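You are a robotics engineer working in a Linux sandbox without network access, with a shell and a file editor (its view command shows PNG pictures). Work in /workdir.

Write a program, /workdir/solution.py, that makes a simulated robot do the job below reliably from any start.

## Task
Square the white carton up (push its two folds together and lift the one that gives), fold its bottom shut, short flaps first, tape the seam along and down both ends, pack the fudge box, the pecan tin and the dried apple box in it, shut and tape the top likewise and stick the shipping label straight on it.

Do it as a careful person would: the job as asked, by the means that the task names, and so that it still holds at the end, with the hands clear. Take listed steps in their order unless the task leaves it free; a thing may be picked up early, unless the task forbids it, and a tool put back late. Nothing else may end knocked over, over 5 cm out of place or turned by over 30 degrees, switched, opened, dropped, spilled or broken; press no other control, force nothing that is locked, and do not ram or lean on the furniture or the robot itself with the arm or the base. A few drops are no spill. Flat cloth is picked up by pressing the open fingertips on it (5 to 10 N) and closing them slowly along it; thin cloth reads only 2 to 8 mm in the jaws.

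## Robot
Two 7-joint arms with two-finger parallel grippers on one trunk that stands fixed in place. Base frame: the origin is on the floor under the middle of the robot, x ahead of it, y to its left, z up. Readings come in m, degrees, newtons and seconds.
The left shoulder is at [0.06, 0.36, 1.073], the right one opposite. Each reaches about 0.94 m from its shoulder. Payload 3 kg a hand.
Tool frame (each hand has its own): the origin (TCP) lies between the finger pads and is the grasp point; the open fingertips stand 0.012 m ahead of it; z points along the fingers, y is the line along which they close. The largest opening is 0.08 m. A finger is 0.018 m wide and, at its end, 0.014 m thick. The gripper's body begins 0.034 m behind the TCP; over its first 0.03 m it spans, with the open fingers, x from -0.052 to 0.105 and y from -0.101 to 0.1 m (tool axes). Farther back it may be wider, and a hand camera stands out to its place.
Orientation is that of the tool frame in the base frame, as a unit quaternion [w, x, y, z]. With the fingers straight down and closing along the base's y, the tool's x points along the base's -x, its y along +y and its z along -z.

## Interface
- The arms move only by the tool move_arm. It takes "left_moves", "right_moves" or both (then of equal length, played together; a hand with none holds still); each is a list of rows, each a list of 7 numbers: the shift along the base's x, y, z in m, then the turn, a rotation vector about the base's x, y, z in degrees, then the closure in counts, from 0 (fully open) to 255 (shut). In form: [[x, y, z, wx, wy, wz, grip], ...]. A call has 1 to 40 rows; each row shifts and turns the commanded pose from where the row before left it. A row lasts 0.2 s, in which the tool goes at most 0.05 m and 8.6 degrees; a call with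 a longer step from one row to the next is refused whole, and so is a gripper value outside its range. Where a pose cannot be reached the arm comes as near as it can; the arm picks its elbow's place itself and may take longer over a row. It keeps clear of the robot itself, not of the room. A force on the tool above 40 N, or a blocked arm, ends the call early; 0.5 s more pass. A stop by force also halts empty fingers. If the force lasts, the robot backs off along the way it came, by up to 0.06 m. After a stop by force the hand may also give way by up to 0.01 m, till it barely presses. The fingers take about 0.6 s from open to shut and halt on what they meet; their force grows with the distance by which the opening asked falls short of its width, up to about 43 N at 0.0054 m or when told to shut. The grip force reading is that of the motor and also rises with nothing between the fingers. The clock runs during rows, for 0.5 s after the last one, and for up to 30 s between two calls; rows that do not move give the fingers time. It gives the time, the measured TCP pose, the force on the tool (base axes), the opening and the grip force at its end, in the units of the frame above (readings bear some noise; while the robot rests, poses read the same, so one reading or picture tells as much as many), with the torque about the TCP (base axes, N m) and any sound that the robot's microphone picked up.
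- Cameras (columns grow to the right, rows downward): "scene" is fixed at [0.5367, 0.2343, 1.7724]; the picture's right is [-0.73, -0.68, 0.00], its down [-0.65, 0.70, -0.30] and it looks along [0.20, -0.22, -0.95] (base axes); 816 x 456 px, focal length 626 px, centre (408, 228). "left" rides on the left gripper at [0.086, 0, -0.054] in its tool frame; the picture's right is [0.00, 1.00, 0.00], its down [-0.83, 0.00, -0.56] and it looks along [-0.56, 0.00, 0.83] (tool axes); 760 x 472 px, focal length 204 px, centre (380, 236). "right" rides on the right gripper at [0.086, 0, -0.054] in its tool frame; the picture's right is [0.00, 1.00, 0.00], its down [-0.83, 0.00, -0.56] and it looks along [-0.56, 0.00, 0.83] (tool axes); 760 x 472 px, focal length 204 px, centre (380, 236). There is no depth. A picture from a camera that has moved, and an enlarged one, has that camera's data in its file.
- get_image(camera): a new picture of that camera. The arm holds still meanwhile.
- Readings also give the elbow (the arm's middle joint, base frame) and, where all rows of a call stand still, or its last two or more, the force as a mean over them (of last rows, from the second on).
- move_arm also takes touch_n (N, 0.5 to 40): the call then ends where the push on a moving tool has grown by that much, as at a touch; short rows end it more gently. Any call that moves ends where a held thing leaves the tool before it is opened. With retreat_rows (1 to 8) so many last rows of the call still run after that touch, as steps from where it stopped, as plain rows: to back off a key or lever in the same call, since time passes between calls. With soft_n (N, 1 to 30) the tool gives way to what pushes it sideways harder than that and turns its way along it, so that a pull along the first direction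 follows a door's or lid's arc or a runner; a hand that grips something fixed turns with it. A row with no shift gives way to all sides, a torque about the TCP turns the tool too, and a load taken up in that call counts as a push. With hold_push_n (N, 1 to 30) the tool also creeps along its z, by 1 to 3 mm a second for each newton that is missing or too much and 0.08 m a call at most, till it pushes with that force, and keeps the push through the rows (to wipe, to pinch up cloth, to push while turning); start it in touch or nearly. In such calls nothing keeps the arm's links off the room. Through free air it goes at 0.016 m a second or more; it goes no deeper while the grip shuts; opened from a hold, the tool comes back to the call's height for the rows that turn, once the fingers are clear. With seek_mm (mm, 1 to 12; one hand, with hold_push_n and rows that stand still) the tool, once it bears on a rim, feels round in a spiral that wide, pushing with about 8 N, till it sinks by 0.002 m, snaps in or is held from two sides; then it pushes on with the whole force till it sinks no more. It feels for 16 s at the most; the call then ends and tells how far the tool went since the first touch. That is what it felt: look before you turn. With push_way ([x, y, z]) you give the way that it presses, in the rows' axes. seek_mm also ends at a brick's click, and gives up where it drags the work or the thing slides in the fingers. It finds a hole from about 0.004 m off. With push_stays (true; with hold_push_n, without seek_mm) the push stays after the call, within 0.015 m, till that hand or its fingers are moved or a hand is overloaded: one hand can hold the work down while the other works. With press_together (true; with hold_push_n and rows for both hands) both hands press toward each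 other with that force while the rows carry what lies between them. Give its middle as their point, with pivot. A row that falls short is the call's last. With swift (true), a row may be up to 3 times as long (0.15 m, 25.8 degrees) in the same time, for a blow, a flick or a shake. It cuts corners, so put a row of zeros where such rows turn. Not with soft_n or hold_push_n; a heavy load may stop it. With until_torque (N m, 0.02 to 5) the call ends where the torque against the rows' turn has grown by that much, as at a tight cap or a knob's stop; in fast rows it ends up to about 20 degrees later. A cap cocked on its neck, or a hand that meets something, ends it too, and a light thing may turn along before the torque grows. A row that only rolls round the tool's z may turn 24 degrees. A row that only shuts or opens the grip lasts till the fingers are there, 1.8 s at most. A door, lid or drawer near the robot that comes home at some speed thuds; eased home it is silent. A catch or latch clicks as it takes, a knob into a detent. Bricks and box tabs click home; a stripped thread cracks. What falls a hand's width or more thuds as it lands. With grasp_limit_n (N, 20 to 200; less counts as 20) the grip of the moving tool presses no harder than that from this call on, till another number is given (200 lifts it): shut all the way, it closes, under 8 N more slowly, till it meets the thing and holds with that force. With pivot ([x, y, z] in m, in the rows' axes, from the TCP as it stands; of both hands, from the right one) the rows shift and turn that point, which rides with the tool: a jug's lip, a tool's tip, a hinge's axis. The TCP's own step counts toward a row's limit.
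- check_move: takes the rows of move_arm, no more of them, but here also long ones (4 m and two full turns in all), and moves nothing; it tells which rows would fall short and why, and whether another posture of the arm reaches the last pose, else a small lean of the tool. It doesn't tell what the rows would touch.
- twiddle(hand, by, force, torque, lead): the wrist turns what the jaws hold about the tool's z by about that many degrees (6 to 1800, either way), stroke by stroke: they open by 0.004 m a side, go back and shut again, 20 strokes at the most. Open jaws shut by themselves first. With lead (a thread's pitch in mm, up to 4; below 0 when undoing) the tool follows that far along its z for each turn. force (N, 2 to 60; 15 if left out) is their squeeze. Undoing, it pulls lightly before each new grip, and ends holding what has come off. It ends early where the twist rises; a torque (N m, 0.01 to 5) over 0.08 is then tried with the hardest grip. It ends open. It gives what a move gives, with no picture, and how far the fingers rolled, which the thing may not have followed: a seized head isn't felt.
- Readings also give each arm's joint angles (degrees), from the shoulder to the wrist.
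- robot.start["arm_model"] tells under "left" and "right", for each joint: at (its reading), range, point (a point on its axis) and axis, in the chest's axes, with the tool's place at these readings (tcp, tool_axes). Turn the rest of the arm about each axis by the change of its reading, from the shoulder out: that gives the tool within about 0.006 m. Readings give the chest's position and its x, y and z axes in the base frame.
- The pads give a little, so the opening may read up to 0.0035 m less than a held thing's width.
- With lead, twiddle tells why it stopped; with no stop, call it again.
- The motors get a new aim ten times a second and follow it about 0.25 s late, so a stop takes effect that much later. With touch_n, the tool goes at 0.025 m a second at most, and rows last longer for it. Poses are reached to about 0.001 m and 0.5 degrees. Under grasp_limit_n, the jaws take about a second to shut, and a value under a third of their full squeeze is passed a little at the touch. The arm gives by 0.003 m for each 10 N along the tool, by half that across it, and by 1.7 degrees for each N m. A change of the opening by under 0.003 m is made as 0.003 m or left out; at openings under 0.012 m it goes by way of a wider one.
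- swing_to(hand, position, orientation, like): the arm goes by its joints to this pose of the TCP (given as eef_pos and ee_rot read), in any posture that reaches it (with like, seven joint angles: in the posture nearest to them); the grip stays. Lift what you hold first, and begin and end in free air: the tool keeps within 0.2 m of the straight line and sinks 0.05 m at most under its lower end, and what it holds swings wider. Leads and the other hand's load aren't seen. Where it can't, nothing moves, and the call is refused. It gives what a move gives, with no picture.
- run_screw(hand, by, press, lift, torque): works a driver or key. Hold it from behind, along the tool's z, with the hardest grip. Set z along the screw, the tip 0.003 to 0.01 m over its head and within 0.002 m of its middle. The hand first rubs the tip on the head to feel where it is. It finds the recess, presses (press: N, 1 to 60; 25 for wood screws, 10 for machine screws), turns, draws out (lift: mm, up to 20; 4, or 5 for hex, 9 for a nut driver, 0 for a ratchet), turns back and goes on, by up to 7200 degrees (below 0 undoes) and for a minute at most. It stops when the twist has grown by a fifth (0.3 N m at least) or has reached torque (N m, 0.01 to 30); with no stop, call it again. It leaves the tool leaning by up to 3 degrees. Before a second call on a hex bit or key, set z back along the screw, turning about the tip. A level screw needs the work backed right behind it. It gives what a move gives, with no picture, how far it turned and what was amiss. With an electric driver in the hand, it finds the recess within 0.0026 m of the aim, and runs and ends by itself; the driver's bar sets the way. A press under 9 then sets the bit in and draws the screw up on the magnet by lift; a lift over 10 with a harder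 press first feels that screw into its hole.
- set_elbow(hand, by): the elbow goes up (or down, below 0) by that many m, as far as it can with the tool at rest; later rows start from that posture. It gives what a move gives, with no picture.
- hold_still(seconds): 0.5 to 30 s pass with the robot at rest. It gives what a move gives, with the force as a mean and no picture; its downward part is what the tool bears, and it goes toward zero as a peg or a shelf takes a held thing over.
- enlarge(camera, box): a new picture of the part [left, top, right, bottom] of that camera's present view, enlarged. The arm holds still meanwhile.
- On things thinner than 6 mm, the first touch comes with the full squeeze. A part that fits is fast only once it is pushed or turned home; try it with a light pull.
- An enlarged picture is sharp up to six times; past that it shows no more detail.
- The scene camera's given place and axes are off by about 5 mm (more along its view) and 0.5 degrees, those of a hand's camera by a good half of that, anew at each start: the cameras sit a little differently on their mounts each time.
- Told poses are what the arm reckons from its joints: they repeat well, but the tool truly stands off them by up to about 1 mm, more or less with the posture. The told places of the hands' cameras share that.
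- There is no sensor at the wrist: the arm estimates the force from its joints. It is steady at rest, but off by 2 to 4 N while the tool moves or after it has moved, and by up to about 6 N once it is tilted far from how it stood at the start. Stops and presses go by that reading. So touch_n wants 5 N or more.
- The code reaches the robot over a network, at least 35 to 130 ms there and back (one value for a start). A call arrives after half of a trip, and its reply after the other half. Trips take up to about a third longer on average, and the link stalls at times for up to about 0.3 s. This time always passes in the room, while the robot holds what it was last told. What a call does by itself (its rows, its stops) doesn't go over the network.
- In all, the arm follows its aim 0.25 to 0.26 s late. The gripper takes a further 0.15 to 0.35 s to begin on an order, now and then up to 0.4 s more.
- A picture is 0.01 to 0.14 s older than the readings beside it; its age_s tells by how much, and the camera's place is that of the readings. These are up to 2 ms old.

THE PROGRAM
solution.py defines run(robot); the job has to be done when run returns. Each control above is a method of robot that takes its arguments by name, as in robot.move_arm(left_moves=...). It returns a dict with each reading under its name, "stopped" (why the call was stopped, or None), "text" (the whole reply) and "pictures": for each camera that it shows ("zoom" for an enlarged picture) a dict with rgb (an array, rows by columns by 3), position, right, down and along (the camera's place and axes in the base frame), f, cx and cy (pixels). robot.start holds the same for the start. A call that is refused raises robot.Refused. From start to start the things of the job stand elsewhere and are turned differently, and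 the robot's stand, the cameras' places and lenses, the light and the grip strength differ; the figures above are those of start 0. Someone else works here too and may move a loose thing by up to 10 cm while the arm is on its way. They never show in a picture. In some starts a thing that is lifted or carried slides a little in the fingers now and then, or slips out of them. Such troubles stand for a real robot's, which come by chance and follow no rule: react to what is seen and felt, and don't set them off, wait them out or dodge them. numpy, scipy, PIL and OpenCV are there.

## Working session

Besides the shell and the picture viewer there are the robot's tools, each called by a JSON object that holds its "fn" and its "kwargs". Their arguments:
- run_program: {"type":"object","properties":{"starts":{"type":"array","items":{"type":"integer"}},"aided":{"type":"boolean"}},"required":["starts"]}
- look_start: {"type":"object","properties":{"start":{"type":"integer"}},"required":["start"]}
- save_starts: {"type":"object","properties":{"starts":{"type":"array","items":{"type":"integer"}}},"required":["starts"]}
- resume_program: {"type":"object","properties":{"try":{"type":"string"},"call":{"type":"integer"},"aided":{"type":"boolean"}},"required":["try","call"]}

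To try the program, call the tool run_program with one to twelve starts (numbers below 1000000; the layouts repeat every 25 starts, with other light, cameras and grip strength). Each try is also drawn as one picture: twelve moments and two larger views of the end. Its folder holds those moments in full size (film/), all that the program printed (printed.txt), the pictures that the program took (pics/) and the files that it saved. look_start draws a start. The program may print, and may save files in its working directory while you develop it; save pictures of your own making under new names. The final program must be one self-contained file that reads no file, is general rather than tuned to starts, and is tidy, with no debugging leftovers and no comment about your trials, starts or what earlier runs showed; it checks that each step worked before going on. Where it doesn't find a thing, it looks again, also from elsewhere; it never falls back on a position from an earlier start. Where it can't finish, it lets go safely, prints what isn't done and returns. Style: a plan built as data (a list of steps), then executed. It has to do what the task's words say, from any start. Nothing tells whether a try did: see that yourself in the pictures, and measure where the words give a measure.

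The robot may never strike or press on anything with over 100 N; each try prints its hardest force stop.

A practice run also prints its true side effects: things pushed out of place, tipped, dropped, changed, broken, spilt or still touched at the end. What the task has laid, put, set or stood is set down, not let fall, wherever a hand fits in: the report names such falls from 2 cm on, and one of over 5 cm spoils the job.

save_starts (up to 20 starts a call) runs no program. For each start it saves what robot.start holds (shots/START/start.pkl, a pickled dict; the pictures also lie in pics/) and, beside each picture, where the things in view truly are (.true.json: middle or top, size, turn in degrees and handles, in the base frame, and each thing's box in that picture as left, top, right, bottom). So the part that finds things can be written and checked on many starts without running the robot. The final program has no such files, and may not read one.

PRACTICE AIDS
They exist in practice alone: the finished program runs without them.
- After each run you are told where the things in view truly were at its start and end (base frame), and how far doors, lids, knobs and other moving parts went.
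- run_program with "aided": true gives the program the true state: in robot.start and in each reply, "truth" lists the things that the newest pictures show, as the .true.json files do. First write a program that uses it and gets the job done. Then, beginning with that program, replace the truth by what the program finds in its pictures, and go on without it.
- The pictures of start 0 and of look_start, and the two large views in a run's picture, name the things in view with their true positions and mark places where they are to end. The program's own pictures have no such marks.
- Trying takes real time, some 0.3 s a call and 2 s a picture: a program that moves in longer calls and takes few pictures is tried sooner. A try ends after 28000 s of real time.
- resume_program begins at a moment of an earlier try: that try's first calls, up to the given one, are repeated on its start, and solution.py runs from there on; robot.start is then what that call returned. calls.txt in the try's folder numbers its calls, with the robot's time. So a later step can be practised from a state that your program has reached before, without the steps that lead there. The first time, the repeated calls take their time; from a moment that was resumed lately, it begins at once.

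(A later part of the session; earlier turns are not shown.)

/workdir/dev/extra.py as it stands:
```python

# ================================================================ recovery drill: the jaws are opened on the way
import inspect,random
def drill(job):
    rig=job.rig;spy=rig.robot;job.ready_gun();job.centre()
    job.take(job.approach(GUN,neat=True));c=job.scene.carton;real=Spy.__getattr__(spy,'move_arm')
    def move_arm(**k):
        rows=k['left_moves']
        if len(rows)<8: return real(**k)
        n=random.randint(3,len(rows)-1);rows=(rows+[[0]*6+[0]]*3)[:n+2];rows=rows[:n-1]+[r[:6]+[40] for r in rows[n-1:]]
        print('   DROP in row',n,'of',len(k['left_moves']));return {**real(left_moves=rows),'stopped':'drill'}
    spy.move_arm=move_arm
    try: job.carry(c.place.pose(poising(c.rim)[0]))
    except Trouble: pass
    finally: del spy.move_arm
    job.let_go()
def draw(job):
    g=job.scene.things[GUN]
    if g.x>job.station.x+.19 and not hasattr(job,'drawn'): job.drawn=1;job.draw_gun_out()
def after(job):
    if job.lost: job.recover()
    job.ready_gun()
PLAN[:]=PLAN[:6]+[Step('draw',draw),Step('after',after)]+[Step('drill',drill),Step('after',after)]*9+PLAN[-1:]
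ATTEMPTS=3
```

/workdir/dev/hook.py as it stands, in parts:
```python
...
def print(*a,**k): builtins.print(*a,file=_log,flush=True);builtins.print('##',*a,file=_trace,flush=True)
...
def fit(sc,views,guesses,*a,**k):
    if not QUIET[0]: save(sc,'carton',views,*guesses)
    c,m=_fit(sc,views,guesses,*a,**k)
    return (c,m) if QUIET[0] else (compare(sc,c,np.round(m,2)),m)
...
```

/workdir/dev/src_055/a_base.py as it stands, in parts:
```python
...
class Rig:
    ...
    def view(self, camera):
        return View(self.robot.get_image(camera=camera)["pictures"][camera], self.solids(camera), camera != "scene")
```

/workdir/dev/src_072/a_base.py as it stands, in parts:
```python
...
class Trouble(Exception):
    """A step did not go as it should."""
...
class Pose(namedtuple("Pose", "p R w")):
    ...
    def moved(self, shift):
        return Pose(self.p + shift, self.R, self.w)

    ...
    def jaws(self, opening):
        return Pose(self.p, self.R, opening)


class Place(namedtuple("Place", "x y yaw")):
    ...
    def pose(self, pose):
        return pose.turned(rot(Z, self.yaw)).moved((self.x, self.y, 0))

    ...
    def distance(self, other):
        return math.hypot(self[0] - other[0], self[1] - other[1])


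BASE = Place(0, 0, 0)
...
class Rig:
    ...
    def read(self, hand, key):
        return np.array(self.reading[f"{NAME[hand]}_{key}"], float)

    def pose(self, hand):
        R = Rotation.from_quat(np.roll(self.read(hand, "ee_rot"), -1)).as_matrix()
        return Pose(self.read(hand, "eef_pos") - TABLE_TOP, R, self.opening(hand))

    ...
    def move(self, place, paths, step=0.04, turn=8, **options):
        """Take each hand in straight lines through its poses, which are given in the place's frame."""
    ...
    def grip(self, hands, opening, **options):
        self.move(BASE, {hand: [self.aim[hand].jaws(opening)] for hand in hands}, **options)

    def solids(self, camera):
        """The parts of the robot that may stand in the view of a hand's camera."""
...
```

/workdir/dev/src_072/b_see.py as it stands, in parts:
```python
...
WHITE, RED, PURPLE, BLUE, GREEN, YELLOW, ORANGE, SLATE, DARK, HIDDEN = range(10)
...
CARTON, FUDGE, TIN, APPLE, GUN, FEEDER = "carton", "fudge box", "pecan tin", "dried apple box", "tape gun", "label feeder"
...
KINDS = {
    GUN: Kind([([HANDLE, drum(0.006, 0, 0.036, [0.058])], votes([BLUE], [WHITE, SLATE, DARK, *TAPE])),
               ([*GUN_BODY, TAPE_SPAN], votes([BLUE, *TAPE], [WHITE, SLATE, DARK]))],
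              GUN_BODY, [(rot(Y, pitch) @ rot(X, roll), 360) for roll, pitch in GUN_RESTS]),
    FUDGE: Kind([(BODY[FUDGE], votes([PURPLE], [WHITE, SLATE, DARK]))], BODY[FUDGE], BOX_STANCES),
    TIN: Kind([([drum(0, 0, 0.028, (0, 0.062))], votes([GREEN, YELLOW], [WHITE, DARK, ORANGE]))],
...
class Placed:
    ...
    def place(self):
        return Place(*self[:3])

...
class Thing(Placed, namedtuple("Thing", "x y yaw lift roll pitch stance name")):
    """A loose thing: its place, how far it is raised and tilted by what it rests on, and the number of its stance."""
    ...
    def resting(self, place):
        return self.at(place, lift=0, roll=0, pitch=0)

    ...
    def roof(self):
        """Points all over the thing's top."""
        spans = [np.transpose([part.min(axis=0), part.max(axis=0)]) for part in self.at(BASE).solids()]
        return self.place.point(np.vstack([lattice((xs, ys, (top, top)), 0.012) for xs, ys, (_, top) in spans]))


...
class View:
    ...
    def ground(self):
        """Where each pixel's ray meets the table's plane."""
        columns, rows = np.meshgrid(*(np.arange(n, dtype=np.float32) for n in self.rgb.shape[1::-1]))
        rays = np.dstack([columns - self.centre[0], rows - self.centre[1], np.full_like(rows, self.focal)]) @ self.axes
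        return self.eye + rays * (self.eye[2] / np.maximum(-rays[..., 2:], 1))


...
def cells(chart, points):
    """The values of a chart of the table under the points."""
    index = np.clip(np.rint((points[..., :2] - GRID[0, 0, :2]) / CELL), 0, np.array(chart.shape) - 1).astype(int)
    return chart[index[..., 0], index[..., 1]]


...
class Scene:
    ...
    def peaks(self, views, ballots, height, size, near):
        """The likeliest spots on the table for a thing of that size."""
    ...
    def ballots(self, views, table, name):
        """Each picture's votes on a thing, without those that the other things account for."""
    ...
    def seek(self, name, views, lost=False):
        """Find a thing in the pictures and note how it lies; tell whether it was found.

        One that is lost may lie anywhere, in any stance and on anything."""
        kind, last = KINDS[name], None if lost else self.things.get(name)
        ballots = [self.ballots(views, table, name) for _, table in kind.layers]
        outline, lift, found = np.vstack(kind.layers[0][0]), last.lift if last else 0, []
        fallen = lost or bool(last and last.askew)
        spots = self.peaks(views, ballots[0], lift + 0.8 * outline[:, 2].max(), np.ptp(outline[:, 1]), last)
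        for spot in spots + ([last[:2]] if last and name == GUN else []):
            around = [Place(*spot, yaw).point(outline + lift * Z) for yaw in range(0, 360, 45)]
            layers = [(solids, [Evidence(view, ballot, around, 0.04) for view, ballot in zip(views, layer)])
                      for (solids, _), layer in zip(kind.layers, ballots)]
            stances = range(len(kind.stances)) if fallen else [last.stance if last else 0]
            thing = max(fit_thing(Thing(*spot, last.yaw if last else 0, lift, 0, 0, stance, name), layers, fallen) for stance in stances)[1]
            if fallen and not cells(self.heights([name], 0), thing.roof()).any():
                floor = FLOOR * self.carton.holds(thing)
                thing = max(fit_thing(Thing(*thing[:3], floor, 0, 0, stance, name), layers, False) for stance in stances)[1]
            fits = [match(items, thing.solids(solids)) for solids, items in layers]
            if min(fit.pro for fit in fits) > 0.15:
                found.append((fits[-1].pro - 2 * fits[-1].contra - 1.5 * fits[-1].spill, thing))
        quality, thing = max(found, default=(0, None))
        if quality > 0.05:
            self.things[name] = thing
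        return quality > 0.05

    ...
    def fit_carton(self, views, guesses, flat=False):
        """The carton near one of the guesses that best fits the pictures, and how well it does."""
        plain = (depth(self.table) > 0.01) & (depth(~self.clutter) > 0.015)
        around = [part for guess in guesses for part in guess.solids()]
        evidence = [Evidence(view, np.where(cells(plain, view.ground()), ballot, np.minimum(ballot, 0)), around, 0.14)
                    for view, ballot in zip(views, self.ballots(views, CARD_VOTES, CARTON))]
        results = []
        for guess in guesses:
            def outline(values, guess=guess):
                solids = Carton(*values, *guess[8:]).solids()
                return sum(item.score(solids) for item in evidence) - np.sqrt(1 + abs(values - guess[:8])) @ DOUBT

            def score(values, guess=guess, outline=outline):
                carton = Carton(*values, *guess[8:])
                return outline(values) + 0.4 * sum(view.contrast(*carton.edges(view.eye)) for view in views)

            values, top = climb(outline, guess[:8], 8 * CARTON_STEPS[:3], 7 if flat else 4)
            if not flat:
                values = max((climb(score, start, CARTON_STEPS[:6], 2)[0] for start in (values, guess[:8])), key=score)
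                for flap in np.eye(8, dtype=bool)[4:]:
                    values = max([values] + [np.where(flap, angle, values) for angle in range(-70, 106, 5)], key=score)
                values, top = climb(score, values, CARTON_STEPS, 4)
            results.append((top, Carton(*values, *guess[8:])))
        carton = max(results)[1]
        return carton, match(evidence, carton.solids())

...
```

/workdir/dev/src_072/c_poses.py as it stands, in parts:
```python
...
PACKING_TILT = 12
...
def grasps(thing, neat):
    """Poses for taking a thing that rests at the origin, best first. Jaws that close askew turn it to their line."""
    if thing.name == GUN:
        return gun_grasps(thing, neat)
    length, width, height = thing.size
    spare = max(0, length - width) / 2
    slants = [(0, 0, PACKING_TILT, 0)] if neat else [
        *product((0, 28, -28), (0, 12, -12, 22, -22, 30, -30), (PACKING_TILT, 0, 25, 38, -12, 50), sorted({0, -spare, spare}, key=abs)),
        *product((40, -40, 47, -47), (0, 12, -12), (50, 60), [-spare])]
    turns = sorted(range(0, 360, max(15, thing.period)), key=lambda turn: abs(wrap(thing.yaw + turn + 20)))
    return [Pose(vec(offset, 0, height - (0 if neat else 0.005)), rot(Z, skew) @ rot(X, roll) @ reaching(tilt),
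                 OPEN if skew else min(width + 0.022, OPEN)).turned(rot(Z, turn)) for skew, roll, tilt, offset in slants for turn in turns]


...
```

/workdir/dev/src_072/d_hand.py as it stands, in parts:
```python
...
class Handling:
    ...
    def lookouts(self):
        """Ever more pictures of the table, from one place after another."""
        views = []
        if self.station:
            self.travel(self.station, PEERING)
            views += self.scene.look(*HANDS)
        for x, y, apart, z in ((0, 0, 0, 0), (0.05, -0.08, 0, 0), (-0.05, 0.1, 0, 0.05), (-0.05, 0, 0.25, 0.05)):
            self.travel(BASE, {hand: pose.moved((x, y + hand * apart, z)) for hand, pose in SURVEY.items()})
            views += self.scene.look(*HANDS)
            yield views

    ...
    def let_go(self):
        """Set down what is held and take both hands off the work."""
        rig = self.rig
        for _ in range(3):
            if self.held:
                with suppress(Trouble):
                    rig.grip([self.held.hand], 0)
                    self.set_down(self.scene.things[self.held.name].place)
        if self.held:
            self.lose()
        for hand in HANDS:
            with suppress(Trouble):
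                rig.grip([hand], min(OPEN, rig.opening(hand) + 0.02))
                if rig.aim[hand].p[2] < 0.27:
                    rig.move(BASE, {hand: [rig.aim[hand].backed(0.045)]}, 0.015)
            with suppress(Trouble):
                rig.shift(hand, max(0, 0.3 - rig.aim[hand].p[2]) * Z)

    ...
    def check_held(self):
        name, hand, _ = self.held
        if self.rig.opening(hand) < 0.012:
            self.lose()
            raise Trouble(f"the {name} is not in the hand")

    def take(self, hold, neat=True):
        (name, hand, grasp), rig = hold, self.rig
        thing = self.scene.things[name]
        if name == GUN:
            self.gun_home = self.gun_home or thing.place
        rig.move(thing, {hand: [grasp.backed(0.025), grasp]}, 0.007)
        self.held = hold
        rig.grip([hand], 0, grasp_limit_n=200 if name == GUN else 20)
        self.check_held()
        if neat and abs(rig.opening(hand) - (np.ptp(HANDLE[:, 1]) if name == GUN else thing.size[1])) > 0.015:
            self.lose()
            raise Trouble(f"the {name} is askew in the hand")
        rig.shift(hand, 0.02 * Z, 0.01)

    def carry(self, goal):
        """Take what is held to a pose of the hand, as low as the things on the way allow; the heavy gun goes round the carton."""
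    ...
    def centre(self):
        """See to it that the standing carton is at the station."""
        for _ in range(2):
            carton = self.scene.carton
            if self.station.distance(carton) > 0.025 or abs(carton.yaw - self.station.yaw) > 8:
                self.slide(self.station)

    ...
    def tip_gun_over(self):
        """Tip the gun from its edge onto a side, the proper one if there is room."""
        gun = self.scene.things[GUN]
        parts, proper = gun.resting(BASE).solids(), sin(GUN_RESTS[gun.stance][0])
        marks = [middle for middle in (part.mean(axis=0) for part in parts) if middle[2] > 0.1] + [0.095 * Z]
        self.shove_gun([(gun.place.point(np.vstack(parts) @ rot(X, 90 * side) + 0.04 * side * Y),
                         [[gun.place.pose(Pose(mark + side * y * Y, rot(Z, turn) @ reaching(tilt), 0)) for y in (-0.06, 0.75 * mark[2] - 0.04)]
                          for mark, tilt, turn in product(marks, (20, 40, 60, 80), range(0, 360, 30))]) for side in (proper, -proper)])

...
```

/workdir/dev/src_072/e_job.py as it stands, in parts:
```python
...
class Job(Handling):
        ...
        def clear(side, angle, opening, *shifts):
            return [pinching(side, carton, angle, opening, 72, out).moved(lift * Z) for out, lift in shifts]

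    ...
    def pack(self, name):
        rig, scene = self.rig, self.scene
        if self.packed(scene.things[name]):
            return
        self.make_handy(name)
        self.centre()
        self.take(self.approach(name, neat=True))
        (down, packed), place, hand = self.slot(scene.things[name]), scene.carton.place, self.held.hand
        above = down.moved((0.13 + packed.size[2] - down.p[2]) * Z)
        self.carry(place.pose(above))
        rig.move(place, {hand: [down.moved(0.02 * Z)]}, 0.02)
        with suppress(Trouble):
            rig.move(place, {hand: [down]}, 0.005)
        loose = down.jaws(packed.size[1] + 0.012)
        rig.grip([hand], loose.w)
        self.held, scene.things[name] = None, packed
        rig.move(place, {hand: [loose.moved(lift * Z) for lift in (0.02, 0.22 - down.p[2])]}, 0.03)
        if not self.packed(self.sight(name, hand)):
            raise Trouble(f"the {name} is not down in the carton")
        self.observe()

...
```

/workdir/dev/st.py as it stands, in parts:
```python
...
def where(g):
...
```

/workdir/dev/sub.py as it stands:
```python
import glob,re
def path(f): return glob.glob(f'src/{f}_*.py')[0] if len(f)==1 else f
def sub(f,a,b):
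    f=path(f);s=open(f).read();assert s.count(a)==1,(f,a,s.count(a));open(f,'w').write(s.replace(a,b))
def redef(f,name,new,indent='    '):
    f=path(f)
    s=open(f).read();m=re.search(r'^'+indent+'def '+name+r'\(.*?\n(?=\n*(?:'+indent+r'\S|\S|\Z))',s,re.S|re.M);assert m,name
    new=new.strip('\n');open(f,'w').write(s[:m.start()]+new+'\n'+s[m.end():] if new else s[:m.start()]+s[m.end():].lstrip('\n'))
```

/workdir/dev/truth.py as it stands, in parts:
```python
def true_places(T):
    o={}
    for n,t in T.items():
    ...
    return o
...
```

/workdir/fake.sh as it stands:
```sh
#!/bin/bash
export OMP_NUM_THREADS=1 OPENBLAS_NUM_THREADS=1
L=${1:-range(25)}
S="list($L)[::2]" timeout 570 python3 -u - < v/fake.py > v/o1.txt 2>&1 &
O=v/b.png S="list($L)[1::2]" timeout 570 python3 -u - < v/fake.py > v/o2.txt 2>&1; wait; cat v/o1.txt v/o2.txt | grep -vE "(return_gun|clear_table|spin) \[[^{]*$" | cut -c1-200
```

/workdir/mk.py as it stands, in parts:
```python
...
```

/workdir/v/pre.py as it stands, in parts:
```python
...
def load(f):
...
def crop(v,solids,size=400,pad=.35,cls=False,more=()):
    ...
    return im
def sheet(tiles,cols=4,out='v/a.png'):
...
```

```bash
cd /workdir && python3 - <<'E'
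exec(open('dev/sub.py').read())
sub('d','(-0.05, 0, 0.25, 0.05)','(-0.15, 0, 0.25, 0)')
redef('d','set_down','''
    def lower(self, pose):
        """Bring what is held down to the pose, or only till it meets something; tell whether it got there."""
        rig, hand = self.rig, self.held.hand
        with suppress(Trouble):
            rig.move(BASE, {hand: [pose.jaws(0)]}, 0.005, touch_n=20)
        return rig.pose(hand).p[2] < pose.p[2] + 0.008

    def set_down(self, spot):
        self.check_held()
        (name, hand, grasp), rig = self.held, self.rig
        self.carry(spot.pose(grasp.moved(0.045 * Z)))
        landed = self.lower(spot.pose(grasp.moved(0.0015 * Z)))
        rig.grip([hand], grasp.w)
        self.held, self.scene.things[name] = None, self.scene.things[name].resting(spot)
        if not landed:
            self.lost.add(name)
            raise Trouble(f"the {name} has not come down flat")
        rig.move(spot, {hand: [grasp.moved(0.03 * Z), grasp.moved(0.11 * Z)]}, 0.03)
''')
sub('e','''        rig.move(place, {hand: [down.moved(0.02 * Z)]}, 0.02)
        with suppress(Trouble):
            rig.move(place, {hand: [down]}, 0.005)
''','''        rig.move(place, {hand: [down.moved(0.045 * Z)]}, 0.02)
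        self.lower(place.pose(down))
''')
sub('e','''        rig.move(place, {hand: [loose.moved(lift * Z) for lift in (0.02, 0.22 - down.p[2])]}, 0.03)
''','''        rig.move(place, {hand: [loose.moved((0.22 - down.p[2]) * Z)]}, 0.025)
''')
sub('d','''        rig.grip([hand], 0, grasp_limit_n=200 if name == GUN else 20)
        self.check_held()
''','''        rig.move(thing, {hand: [grasp.jaws(0)] * (1 if neat else 8)}, grasp_limit_n=200 if name == GUN else 20)
        self.check_held()
''')
sub('c','''    spare = max(0, length - width) / 2
    slants = [(0, 0, PACKING_TILT, 0)] if neat else [
        *product((0, 28, -28), (0, 12, -12, 22, -22, 30, -30), (PACKING_TILT, 0, 25, 38, -12, 50), sorted({0, -spare, spare}, key=abs)),
''','''    spare, rolls, tilts = max(0, length - width) / 2, (0, 12, -12, 22, -22, 30, -30), (PACKING_TILT, 0, 25, 38, -12, 50)
    slants = [(0, 0, PACKING_TILT, 0)] if neat else [
        *product([0], rolls, tilts, sorted({0, -spare, spare}, key=abs)),
        *product((28, -28), rolls, tilts, [0]),
''')
sub('d','''        marks = [middle for middle in (part.mean(axis=0) for part in parts) if middle[2] > 0.1] + [0.095 * Z]
''','''        marks = [0.095 * Z] + [middle for middle in (part.mean(axis=0) for part in parts) if middle[2] > 0.1]
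''')
redef('b','ground','''
    def lies_over(self, region):
        """For each pixel, whether its ray meets the table's plane in the region."""
        size = self.rgb.shape[1::-1]
        columns, rows = np.meshgrid(*(np.arange(0.5, count, 2) for count in size))
        rays = np.dstack([columns - self.centre[0], rows - self.centre[1], np.full_like(rows, self.focal)]) @ self.axes
        inside = cells(region, self.eye + rays * (self.eye[2] / np.maximum(-rays[..., 2:], 1)))
        return cv2.resize(inside.astype(np.uint8), size, interpolation=cv2.INTER_NEAREST) > 0
''')
sub('b','np.where(cells(plain, view.ground()), ballot','np.where(view.lies_over(plain), ballot')
E
grep -n "ground()" -r src v/*.py dev/*.py | grep -v "dev/final" | cut -c1-150; ls runs/072_start1117/ | grep see_4 ; grep -n "see 4[3-9]" runs/072_start1117/log.txt | cut -c1-200
```

```text
see_412_carton.pk
see_418_tape.pk
see_421_carton.pk
see_426_carton.pk
see_432_tape.pk
see_435_tape.pk
see_438_tape.pk
see_449_carton.pk
see_455_tape.pk
see_458_tape.pk
see_461_tape.pk
see_472_carton.pk
see_478_tape.pk
see_481_tape.pk
see_484_tape.pk
93:    see 432 tape gun MISSED BAD  MOVED [46 6] 58 LOST? c[0.617 0.612 0.789] size[0.307 0.125 0.058]
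94:    see 435 tape gun MISSED BAD  MOVED [46 6] 58 LOST? c[0.617 0.612 0.789] size[0.307 0.125 0.058]
95:    see 438 tape gun MISSED BAD  MOVED [46 6] 58 LOST? c[0.617 0.612 0.789] size[0.307 0.125 0.058]
99:    see 455 tape gun MISSED BAD  MOVED [46 6] 58 LOST? c[0.617 0.612 0.789] size[0.307 0.125 0.058]
100:    see 458 tape gun MISSED BAD  MOVED [46 6] 58 LOST? c[0.617 0.612 0.789] size[0.307 0.125 0.058]
101:    see 461 tape gun MISSED BAD  MOVED [46 6] 58 LOST? c[0.617 0.612 0.789] size[0.307 0.125 0.058]
104:    see 478 tape gun MISSED BAD  MOVED [46 6] 58 LOST? c[0.617 0.612 0.789] size[0.307 0.125 0.058]
105:    see 481 tape gun MISSED BAD  MOVED [46 6] 58 LOST? c[0.617 0.612 0.789] size[0.307 0.125 0.058]
106:    see 484 tape gun MISSED BAD  MOVED [46 6] 58 LOST? c[0.617 0.612 0.789] size[0.307 0.125 0.058]
```

```bash
cd /workdir && cat > v/t.py <<'E'
exec(open('v/pre.py').read())
step,sc,V,args,T=load('runs/072_start1117/see_432_tape.pk')
F=[]
_f=fit_thing
def fit_thing(*a): r=_f(*a);F.append(r);return r
M=[]
_m=match
def match(e,s): M.append(_m(e,s));return M[-1]
print(sc.seek(GUN,V,lost=True));print(T['blue tape gun'])
for s,t in F: print(round(s),np.array(t[:7]))
print(np.array(M))
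g=max(F)[1]
sheet([crop(v,g.solids(KINDS[GUN].layers[1][0]),cls=c,size=380) for c in(0,1) for v in V],len(V))
E
python3 - < v/t.py
```

```text
False
{'name': 'blue tape gun', 'centre': [0.617, 0.612, 0.789], 'size': [0.307, 0.125, 0.058], 'yaw': -43.0, 'tilt': 90, 'foot_top_z': [0.676, 0.903], 'handles': [[0.549, 0.676, 0.772]]}
29 [  0.422   0.717 150.      0.011  -0.875   0.      0.   ]
0 [ 0.405  0.675 74.     0.     0.     0.     1.   ]
12 [  0.44    0.653  18.      0.01  -26.25    0.      2.   ]
25 [  0.434   0.737 148.      0.01   -8.75   -3.5     3.   ]
0 [  0.425   0.675 118.      0.      0.      0.      4.   ]
29 [  0.42    0.721 150.      0.      0.      0.      0.   ]
21 [  0.398   0.754 163.781   0.      0.      0.      1.   ]
25 [  0.435   0.744 150.      0.      0.      0.      2.   ]
24 [  0.429   0.736 153.5     0.      0.      0.      3.   ]
4 [ 0.43   0.702 -1.75   0.     0.     0.     4.   ]
[[0.251 0.065 0.032]
 [0.108 0.028 0.032]]
```

View /workdir/v/a.png

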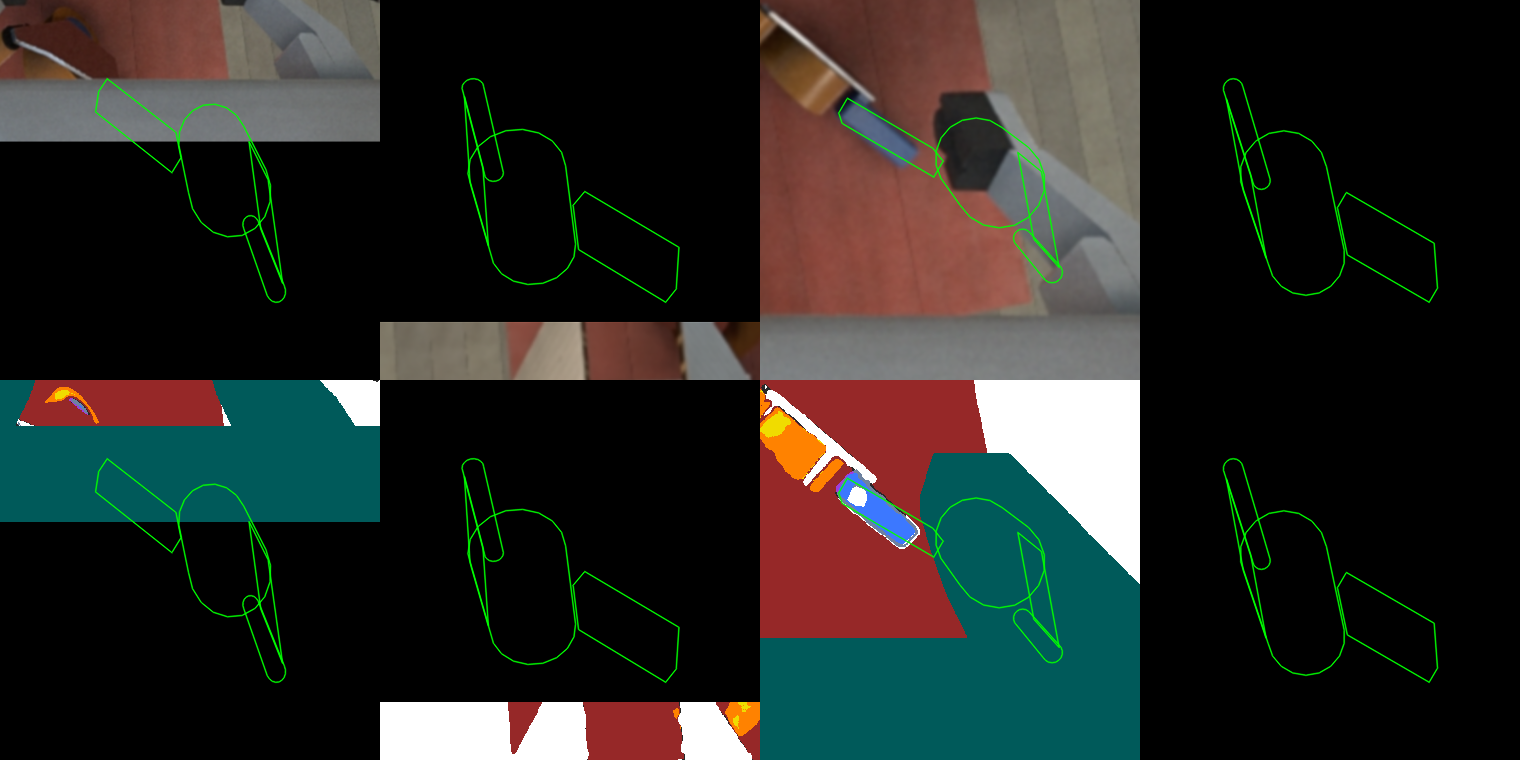

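```bash
cd /workdir && python3 - <<'E'
exec(open('dev/sub.py').read())
sub('b','''        for spot in spots + ([last[:2]] if last and name == GUN else []):
''','''        if name == GUN:
            spots += [last[:2]] if last else self.peaks(views, ballots[1], 0.05, 0.1, None)[:2 * lost]
        for spot in spots:
''')
E
export OMP_NUM_THREADS=1 OPENBLAS_NUM_THREADS=1; (P=0 ONLY=1 timeout 570 python3 - < v/gunfit.py > v/g0.txt 2>&1 &) ; P=1 ONLY=1 timeout 570 python3 - < v/gunfit.py > v/g1.txt 2>&1; sleep 5; cat v/g0.txt v/g1.txt | sort | cut -c1-130
```

```text
69_139:524 4 L tilt 90 True 4 [5 0 -3] 0 [0 0 0] [0.64 0.05 0.01 0.63 0.09 0.02] 37s
71_1001:201 4 L tilt 176 True 1 [2 4 3] -2 [0 0 0] [0.23 0.02 0.   0.54 0.08 0.  ] 23s
71_1001:204 6 L tilt 174 True 1 [2 -2 3] -1 [0 0 0] [0.33 0.03 0.   0.49 0.08 0.01] 36s
71_1001:212 1  tilt 176 True 1 [6 1 3] 2 [0 0 0] [0.61 0.06 0.03 0.49 0.07 0.  ] 2s
71_1001:228 1  tilt 176 False 1 [6 -4 3] 0 [0 0 0] [0.   0.   0.   0.01 0.   0.  ] 0s
71_1001:242 4 L tilt 176 True 1 [1 -0 3] -1 [0 0 0] [0.21 0.03 0.   0.58 0.07 0.01] 19s
71_1001:245 6 L tilt 176 True 1 [1 -1 3] -1 [0 0 0] [0.21 0.03 0.   0.51 0.07 0.01] 33s
71_1001:262 4 L tilt 175 True 1 [2 -1 3] -1 [0 0 0] [0.4  0.06 0.   0.29 0.05 0.  ] 26s
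71_1001:267 1  tilt 176 True 1 [6 -1 3] -1 [0 0 0] [0.64 0.03 0.04 0.5  0.07 0.  ] 2s
71_1001:271 1  tilt 176 True 1 [5 -0 3] 0 [0 0 0] [0.66 0.01 0.03 0.51 0.06 0.  ] 2s
71_1002:155 6 L tilt 176 False 0 [-398 -5 8] 89 [0 0 0] [0.1  0.01 0.01 0.38 0.05 0.02] 17s
71_1002:175 6 L tilt 176 False 0 [-398 -5 8] 89 [0 0 0] [0.1  0.01 0.01 0.38 0.05 0.03] 17s
71_1002:194 6 L tilt 176 False 0 [-398 -5 8] 89 [0 0 0] [0.04 0.   0.02 0.38 0.05 0.02] 17s
71_1006:202 4 L tilt 176 True 1 [5 -3 5] 1 [-1 -1 2] [0.38 0.04 0.01 0.22 0.04 0.02] 16s
71_1006:207 1  tilt 176 True 1 [1 1 2] 0 [-1 0 0] [0.51 0.   0.08 0.37 0.02 0.  ] 1s
71_1006:220 1  tilt 176 True 1 [-1 -0 2] 0 [-1 0 0] [0.5  0.   0.07 0.35 0.02 0.  ] 1s
71_1006:233 1  tilt 176 True 1 [0 -0 2] 0 [-1 0 0] [0.51 0.   0.08 0.36 0.02 0.  ] 1s
71_1010:117 1  tilt 176 True 1 [4 -1 3] 1 [0 0 0] [0.28 0.03 0.03 0.26 0.08 0.  ] 1s
71_1010:142 1  tilt 176 True 1 [7 -1 3] 1 [0 0 0] [0.28 0.04 0.01 0.25 0.08 0.  ] 1s
71_1010:155 1  tilt 176 True 1 [6 -1 3] 1 [0 0 0] [0.28 0.04 0.01 0.26 0.07 0.  ] 1s
71_1014:149 1  tilt 176 True 1 [5 0 3] 1 [0 0 0] [0.66 0.02 0.03 0.49 0.06 0.  ] 1s
71_1014:162 1  tilt 176 True 1 [2 0 3] 1 [0 0 0] [0.35 0.02 0.15 0.35 0.07 0.  ] 1s
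71_1014:239 1  tilt 176 False 1 [0 -17 3] 2 [0 0 0] [0.25 0.08 0.   0.19 0.08 0.  ] 1s
71_1014:259 1  tilt 176 False 1 [4 -17 3] 3 [0 0 0] [0.26 0.06 0.   0.18 0.08 0.  ] 1s
71_1014:279 1  tilt 174 False 1 [2 -19 3] 3 [0 0 0] [0.25 0.05 0.   0.17 0.08 0.  ] 1s
71_1015:132 4 L tilt 176 True 1 [5 1 3] 0 [0 0 0] [0.27 0.04 0.05 0.31 0.05 0.  ] 27s
71_1015:137 1  tilt 176 True 1 [6 1 3] 1 [0 0 0] [0.67 0.02 0.02 0.43 0.07 0.  ] 2s
71_1015:150 1  tilt 176 True 1 [1 0 3] 0 [0 0 0] [0.34 0.02 0.15 0.34 0.07 0.  ] 1s
71_1015:225 2  tilt 174 True 1 [7 -1 2] 2 [-1 2 0] [0.51 0.02 0.05 0.33 0.03 0.01] 14s
71_1015:228 2  tilt 174 True 1 [9 -0 2] 2 [-1 1 0] [0.5  0.03 0.05 0.3  0.03 0.02] 12s
71_1015:252 2  tilt 176 True 1 [8 3 3] 1 [0 0 0] [0.27 0.11 0.06 0.35 0.13 0.02] 17s
71_1015:269 6 L tilt 176 True 1 [5 -7 -3] 2 [-4 0 -1] [0.27 0.03 0.04 0.28 0.08 0.02] 28s
71_1015:276 2  tilt 176 True 1 [5 3 -4] -1 [-8 1 0] [0.36 0.02 0.08 0.4  0.1  0.03] 11s
71_1017:109 4 L tilt 176 True 1 [5 -0 1] 0 [-2 2 0] [0.28 0.02 0.   0.27 0.08 0.02] 15s
71_1017:112 6 L tilt 176 True 1 [5 1 2] -2 [-1 0 0] [0.32 0.02 0.01 0.22 0.06 0.01] 22s
71_1017:118 2  tilt 176 True 1 [2 -0 -2] -1 [-2 -1 -1] [0.37 0.   0.06 0.36 0.09 0.02] 11s
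71_1017:134 2  tilt 176 False 1 [15 14 -7] -8 [-13 5 0] [0.   0.   0.   0.04 0.   0.01] 5s
71_1017:148 4 L tilt 176 True 1 [1 -0 -2] -1 [-5 1 0] [0.27 0.02 0.   0.22 0.07 0.02] 16s
71_1017:154 2  tilt 176 True 1 [4 -1 -0] -1 [-0 -3 -1] [0.47 0.01 0.04 0.3  0.01 0.  ] 12s
71_1017:168 1  tilt 176 True 1 [1 0 3] 1 [0 0 0] [0.34 0.03 0.14 0.31 0.09 0.  ] 1s
71_1017:273 4 L tilt 177 True 1 [5 2 1] 0 [0 0 0] [0.29 0.01 0.07 0.29 0.08 0.  ] 28s
71_1017:278 1  tilt 177 True 1 [8 -1 1] 1 [0 0 0] [0.32 0.02 0.09 0.41 0.08 0.01] 1s
71_1017:296 4 L tilt 175 True 1 [6 0 3] 0 [0 0 0] [0.38 0.03 0.01 0.25 0.08 0.  ] 29s
71_1017:301 1  tilt 175 True 1 [9 -1 3] 0 [0 0 0] [0.34 0.02 0.07 0.47 0.07 0.04] 1s
71_1017:314 1  tilt 176 True 1 [11 -2 3] 0 [0 0 0] [0.27 0.01 0.07 0.44 0.07 0.04] 1s
71_1017:316 1  tilt 176 True 1 [9 0 3] 1 [0 0 0] [0.31 0.02 0.08 0.45 0.06 0.04] 1s
71_1021:254 2  tilt 174 True 1 [4 -2 1] 0 [6 -10 -2] [0.31 0.01 0.   0.23 0.05 0.  ] 6s
71_1021:282 2  tilt 175 False 1 [4 -0 1] -2 [0 0 -1] [0.   0.   0.05 0.67 0.15 0.19] 5s
71_1021:306 1  tilt 176 False 1 [4 1 3] -1 [0 0 0] [0.   0.   0.   0.03 0.01 0.07] 0s
72_1117:418 4 L tilt 90 True 3 [2 -2 1] -1 [0 0 0] [0.69 0.11 0.02 0.38 0.07 0.01] 16s
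72_1117:432 4 L tilt 90 False 3 [-63 74 1] -58 [0 0 0] [0.26 0.07 0.02 0.11 0.03 0.03] 15s
72_1117:435 6 L tilt 90 False 3 [-63 74 1] -58 [0 0 0] [0.28 0.05 0.01 0.14 0.04 0.09] 24s
72_1117:438 8 L tilt 90 False 3 [-63 74 1] -58 [0 0 0] [0. 0. 0. 0. 0. 0.] 29s
72_1117:455 4 L tilt 90 False 3 [-63 74 1] -58 [0 0 0] [0.26 0.05 0.02 0.11 0.02 0.02] 15s
72_1117:458 6 L tilt 90 False 3 [-63 74 1] -58 [0 0 0] [0.27 0.05 0.01 0.14 0.03 0.11] 21s
72_1117:461 8 L tilt 90 False 3 [-63 74 1] -58 [0 0 0] [0.37 0.06 0.   0.27 0.17 0.  ] 33s
72_1117:478 4 L tilt 90 False 3 [-63 74 1] -58 [0 0 0] [0.27 0.05 0.04 0.12 0.02 0.04] 15s
72_1117:481 6 L tilt 90 False 3 [-63 74 1] -58 [0 0 0] [0.27 0.03 0.02 0.12 0.01 0.05] 22s
72_1117:484 8 L tilt 90 False 3 [-63 74 1] -58 [0 0 0] [0.38 0.06 0.   0.28 0.17 0.  ] 30s
```

```bash
cd /workdir && cat > v/t.py <<'E'
exec(open('v/pre.py').read())
step,sc,V,args,T=load('runs/072_start1117/see_435_tape.pk')
F=[]
_f=fit_thing
def fit_thing(*a): r=_f(*a);F.append(r);print(np.array(a[0][:3]),round(r[0]),np.array(r[1][:7]));return r
M=[]
_m=match
def match(e,s): M.append(_m(e,s));print(np.array(M[-1]));return M[-1]
print(sc.seek(GUN,V,lost=True));print(sc.things[GUN])
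P=true_places(T)[GUN];g=Thing(*P,0,0,0,3,GUN);print(g)
B=sc.ballots(V,KINDS[GUN].layers[1][1],GUN)
tiles=[crop(v,g.solids(KINDS[GUN].layers[1][0]),cls=c,size=380) for c in(0,1) for v in V[::2]]
for v,b in zip(V,B): v.colours=np.where(b>0,GREEN,np.where(b<0,RED,DARK))
tiles+=[crop(v,g.solids(KINDS[GUN].layers[1][0]),cls=1,size=380) for v in V[::2]]
print(cells(sc.clutter,g.roof()).mean(),cells(sc.table,g.roof()).mean())
sheet(tiles,3)
E
python3 - < v/t.py
```

```text
[0.56 0.67 0.  ] 74 [  0.448   0.707 150.      0.006   5.25   -4.375   0.   ]
[0.56 0.67 0.  ] 20 [  0.43    0.687 -36.      0.018  17.5     3.5     1.   ]
[0.56 0.67 0.  ] 41 [   0.388    0.688 -178.       0.005    1.75    -1.75     2.   ]
[0.56 0.67 0.  ] 60 [  0.469   0.711 150.      0.005  -5.25    0.      3.   ]
[0.56 0.67 0.  ] 48 [  0.521   0.646 -21.      0.005   5.25  -17.5     4.   ]
[  0.448   0.707 150.   ] 74 [  0.449   0.709 147.812   0.      0.      0.      0.   ]
[  0.448   0.707 150.   ] 60 [  0.422   0.751 160.938   0.      0.      0.      1.   ]
[  0.448   0.707 150.   ] 68 [  0.433   0.746 149.781   0.      0.      0.      2.   ]
[  0.448   0.707 150.   ] 60 [  0.463   0.715 152.625   0.      0.      0.      3.   ]
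[  0.448   0.707 150.   ] 12 [0.431 0.701 0.    0.    0.    0.    4.   ]
[0.275 0.048 0.01 ]
[0.137 0.04  0.09 ]
[0.675 0.58  0.   ] 3 [  0.643   0.623 -49.125  -0.052  17.5    10.5     0.   ]
[0.675 0.58  0.   ] 20 [  0.429   0.71  -46.      0.02   15.75    7.      1.   ]
[0.675 0.58  0.   ] 60 [  0.492   0.672 151.      0.06  -17.5     3.5     2.   ]
[0.675 0.58  0.   ] 125 [  0.637   0.591 -40.5     0.004   8.75   -1.75    3.   ]
[0.675 0.58  0.   ] 45 [  0.613   0.607 140.75    0.002 -12.25   -3.5     4.   ]
[  0.637   0.591 -40.5  ] -22 [  0.645   0.605 -48.625   0.      0.      0.      0.   ]
[  0.637   0.591 -40.5  ] 8 [  0.505   0.703 159.188   0.      0.      0.      1.   ]
[  0.637   0.591 -40.5  ] 49 [  0.449   0.764 139.469   0.      0.      0.      2.   ]
[  0.637   0.591 -40.5  ] 109 [  0.637   0.593 -43.375   0.      0.      0.      3.   ]
[  0.637   0.591 -40.5  ] 7 [  0.621   0.604 126.125   0.      0.      0.      4.   ]
[0.479 0.054 0.   ]
[0.229 0.176 0.   ]
[0.57 0.66 0.  ] 74 [  0.45    0.7   152.      0.017   6.125  -7.875   0.   ]
[0.57 0.66 0.  ] 20 [  0.435   0.696 -44.      0.037  14.875   7.      1.   ]
[0.57 0.66 0.  ] 45 [  0.508   0.667 155.5     0.01  -12.25    3.5     2.   ]
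[0.57 0.66 0.  ] 65 [  0.436   0.745 148.      0.003  -1.75   -0.875   3.   ]
[0.57 0.66 0.  ] 48 [  0.521   0.646 -21.      0.005   5.25  -17.5     4.   ]
[  0.45   0.7  152.  ] 72 [  0.448   0.706 149.375   0.      0.      0.      0.   ]
[  0.45   0.7  152.  ] 57 [  0.421   0.745 163.156   0.      0.      0.      1.   ]
[  0.45   0.7  152.  ] 68 [  0.43    0.744 152.      0.      0.      0.      2.   ]
[  0.45   0.7  152.  ] 58 [  0.476   0.703 153.531   0.      0.      0.      3.   ]
[  0.45   0.7  152.  ] 12 [ 0.422  0.659 22.375  0.     0.     0.     4.   ]
[0.268 0.052 0.02 ]
[0.134 0.038 0.098]
False
Thing(x=np.float64(0.6100507337570922), y=np.float64(0.6047955202127644), yaw=np.float64(-101.4375), lift=np.float64(0.0), roll=np.float64(0.0), pitch=np.float64(0.0), stance=3, name='tape gun')
Thing(x=np.float64(0.6564156633167579), y=np.float64(0.6108368564737635), yaw=-43.0, lift=0, roll=0, pitch=0, stance=3, name='tape gun')
0.0 1.0
```

View /workdir/v/a.png

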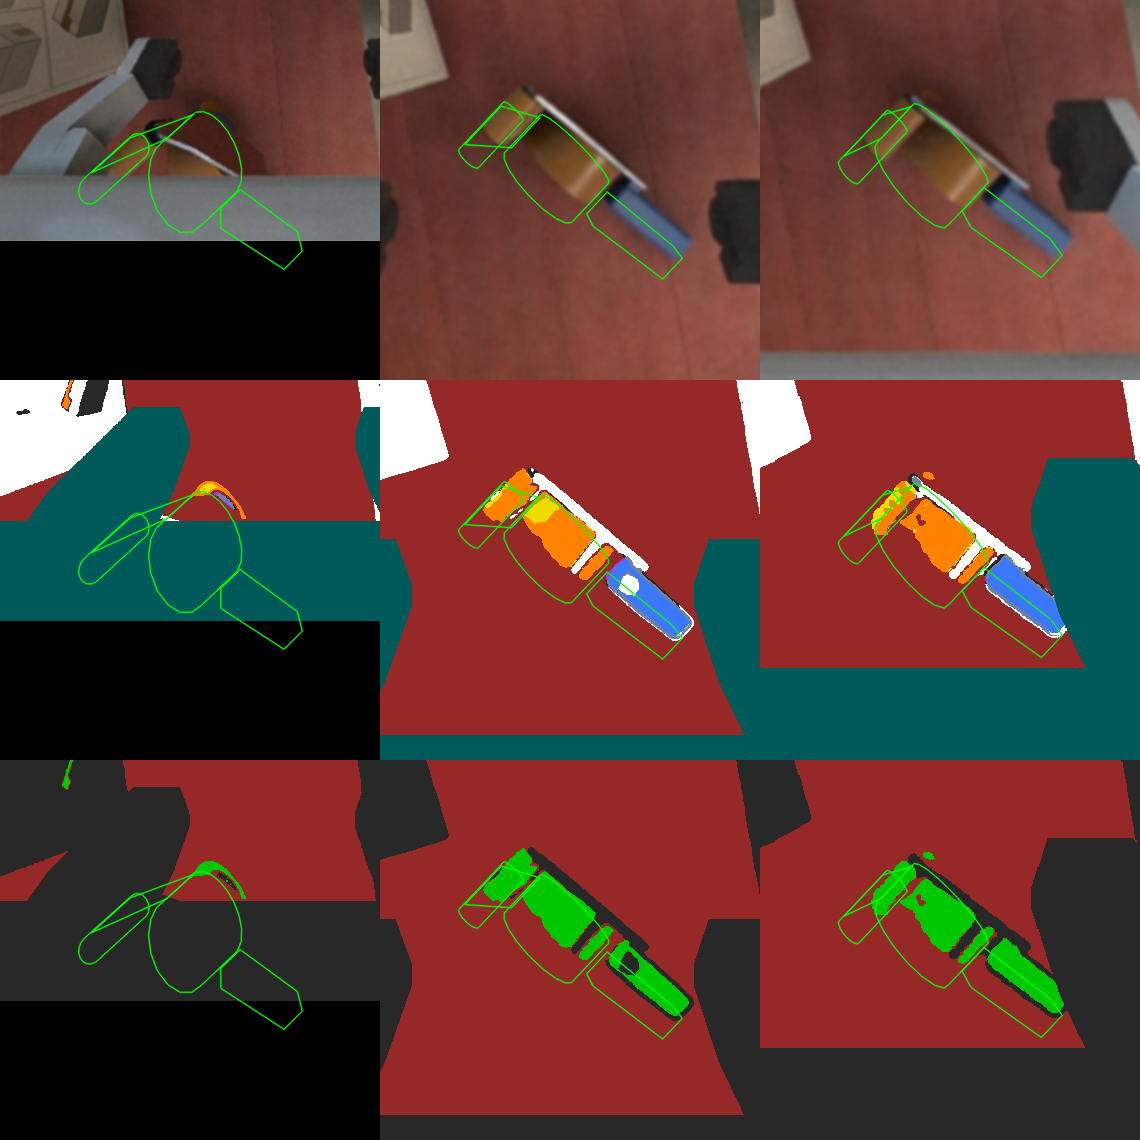

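```bash
cd /workdir && python3 - <<'E'
exec(open('dev/sub.py').read())
sub('b','found.append((fits[-1].pro - 2 * fits[-1].contra - 1.5 * fits[-1].spill, thing))','found.append((np.mean([fit.pro - 2 * fit.contra - 1.5 * fit.spill for fit in fits]), thing))')
E
cat > v/t.py <<'E'
exec(open('v/pre.py').read())
M=[]
_m=match
def match(e,s): M.append(_m(e,s));return M[-1]
fs=sorted(glob.glob('runs/06[7-9]_*/see_003_tape.pk')+glob.glob('runs/06[7-9]_*/see_*_label.pk'))
for f in fs[int(os.environ['P'])::2]:
    step,sc,V,args,T=load(f);M.clear();n=args[0];ok=sc.seek(n,V);P=true_places(T).get(n)
    q=sorted(np.array([m.pro-2*m.contra-1.5*m.spill for m in M]).reshape(-1,2).mean(1)[np.array([m.pro for m in M]).reshape(-1,2).min(1)>.15])[::-1]
    print(f[6:8]+'_'+f.split('start')[1][:3],f.split('see_')[1][:7],int(ok),round(sc.things[n].place.distance(P)*1000) if ok else '',np.round(q,2),end=' | ')
E
export OMP_NUM_THREADS=1 OPENBLAS_NUM_THREADS=1; (P=0 python3 - < v/t.py > v/g0.txt 2>&1 &) ; P=1 python3 - < v/t.py > v/g1.txt 2>&1; sleep 8; cat v/g0.txt v/g1.txt; ./fake.sh | grep -v "^   t \|station"
```

```text
67_100 003_lab 1 1 [ 0.56  0.05 -0.17 -0.43] | 67_100 467_lab 1 2 [0.59] | Traceback (most recent call last):
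  File "<stdin>", line 9, in <module>
  File "sol", line 129, in distance
TypeError: 'NoneType' object is not subscriptable
67_100 003_tap 1 2 [0.79 0.65 0.64] | 67_101 003_lab 1 1 [ 0.61 -0.11 -0.21] | 67_101 432_lab 1 1 [0.57] | 67_102 003_tap 1 1 [0.54 0.54] | 67_104 003_lab 1 3 [ 0.58 -0.09 -0.13] | 67_104 516_lab 1 3 [0.58] | Traceback (most recent call last):
  File "<stdin>", line 9, in <module>
  File "sol", line 129, in distance
TypeError: 'NoneType' object is not subscriptable
```

```bash
cd /workdir && sed -i 's/\*1000) if ok else/*1000) if ok and P else/; s/np.round(q,2),end/np.round(q[:2],2),end/' v/t.py; export OMP_NUM_THREADS=1 OPENBLAS_NUM_THREADS=1; (P=0 python3 - < v/t.py > v/g0.txt 2>&1 &) ; P=1 python3 - < v/t.py > v/g1.txt 2>&1; sleep 8; cat v/g0.txt v/g1.txt | tr '|' '\n' | grep 003 | tr '\n' '|'; cat v/o1.txt v/o2.txt | wc -l; grep -c -i "trouble\|Error" v/o1.txt v/o2.txt
```

```text
67_100 003_lab 1 1 [0.56 0.05] | 67_101 003_tap 1  [0.66 0.55] | 67_102 003_lab 1  [ 0.59 -0.32] | 67_104 003_tap 1 3 [0.75 0.62] | 67_110 003_lab 1 2 [ 0.62 -0.  ] | 67_111 003_tap 1  [0.53 0.53] | 67_115 003_tap 1 5 [0.72 0.6 ] | 67_118 003_lab 1  [0.52 0.51] | 67_119 003_tap 1 2 [0.56 0.56] | 67_121 003_lab 1 2 [ 0.68 -0.25] | 67_122 003_tap 1 2 [0.57 0.57] | 67_123 003_lab 1 2 [ 0.57 -0.15] | 69_124 003_tap 1 3 [0.6  0.58] | 69_128 003_lab 1 2 [0.63 0.63] | 69_130 003_tap 1 3 [0.74 0.59] | 69_131 003_lab 1  [0.59 0.58] | 69_132 003_tap 1 2 [0.68 0.67] | 69_133 003_lab 1 4 [ 0.61 -0.01] | 69_134 003_tap 1 3 [0.81 0.66] | 69_136 003_lab 1  [ 0.59 -0.1 ] | 69_139 003_tap 1 3 [0.69 0.59] | 69_145 003_tap 1 3 [0.65 0.58] | 69_146 003_lab 1 1 [0.66 0.65] | 69_148 003_lab 1 2 [ 0.64 -0.19] | 67_100 003_tap 1 2 [0.79 0.65] | 67_101 003_lab 1 1 [ 0.61 -0.11] | 67_102 003_tap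 1 1 [0.54 0.54] | 67_104 003_lab 1 3 [ 0.58 -0.09] | 67_110 003_tap 1  [0.56 0.55] | 67_111 003_lab 1  [ 0.55 -0.13] | 67_115 003_lab 1 1 [ 0.61 -0.2 ] | 67_118 003_tap 1 2 [0.63 0.6 ] | 67_119 003_lab 1  [ 0.64 -0.11] | 67_121 003_tap 1 2 [0.58 0.32] | 67_122 003_lab 1  [ 0.59 -0.33] | 67_123 003_tap 1  [0.51 0.51] | 69_124 003_lab 1  [ 0.62 -0.03] | 69_128 003_tap 1 2 [0.63 0.51] | 69_130 003_lab 1 1 [ 0.36 -0.04] | 69_131 003_tap 1 4 [0.66 0.66] | 69_132 003_lab 1  [0.65 0.6 ] | 69_133 003_tap 1 2 [0.72 0.67] | 69_134 003_lab 1 4 [ 0.55 -0.2 ] | 69_136 003_tap 1  [0.56 0.56] | 69_139 003_lab 1 2 [0.64 0.05] | 69_145 003_lab 1  [ 0.57 -0.13] | 69_146 003_tap 1 2 [0.58 0.57] | 69_148 003_tap 1  [0.65 0.63] |117
v/o1.txt:0
v/o2.txt:0
```

```bash
cd /workdir && python3 mk.py truth=0 tol=15 fmax=32 cap=1500 zoom=0
```

```text
(no output)
```

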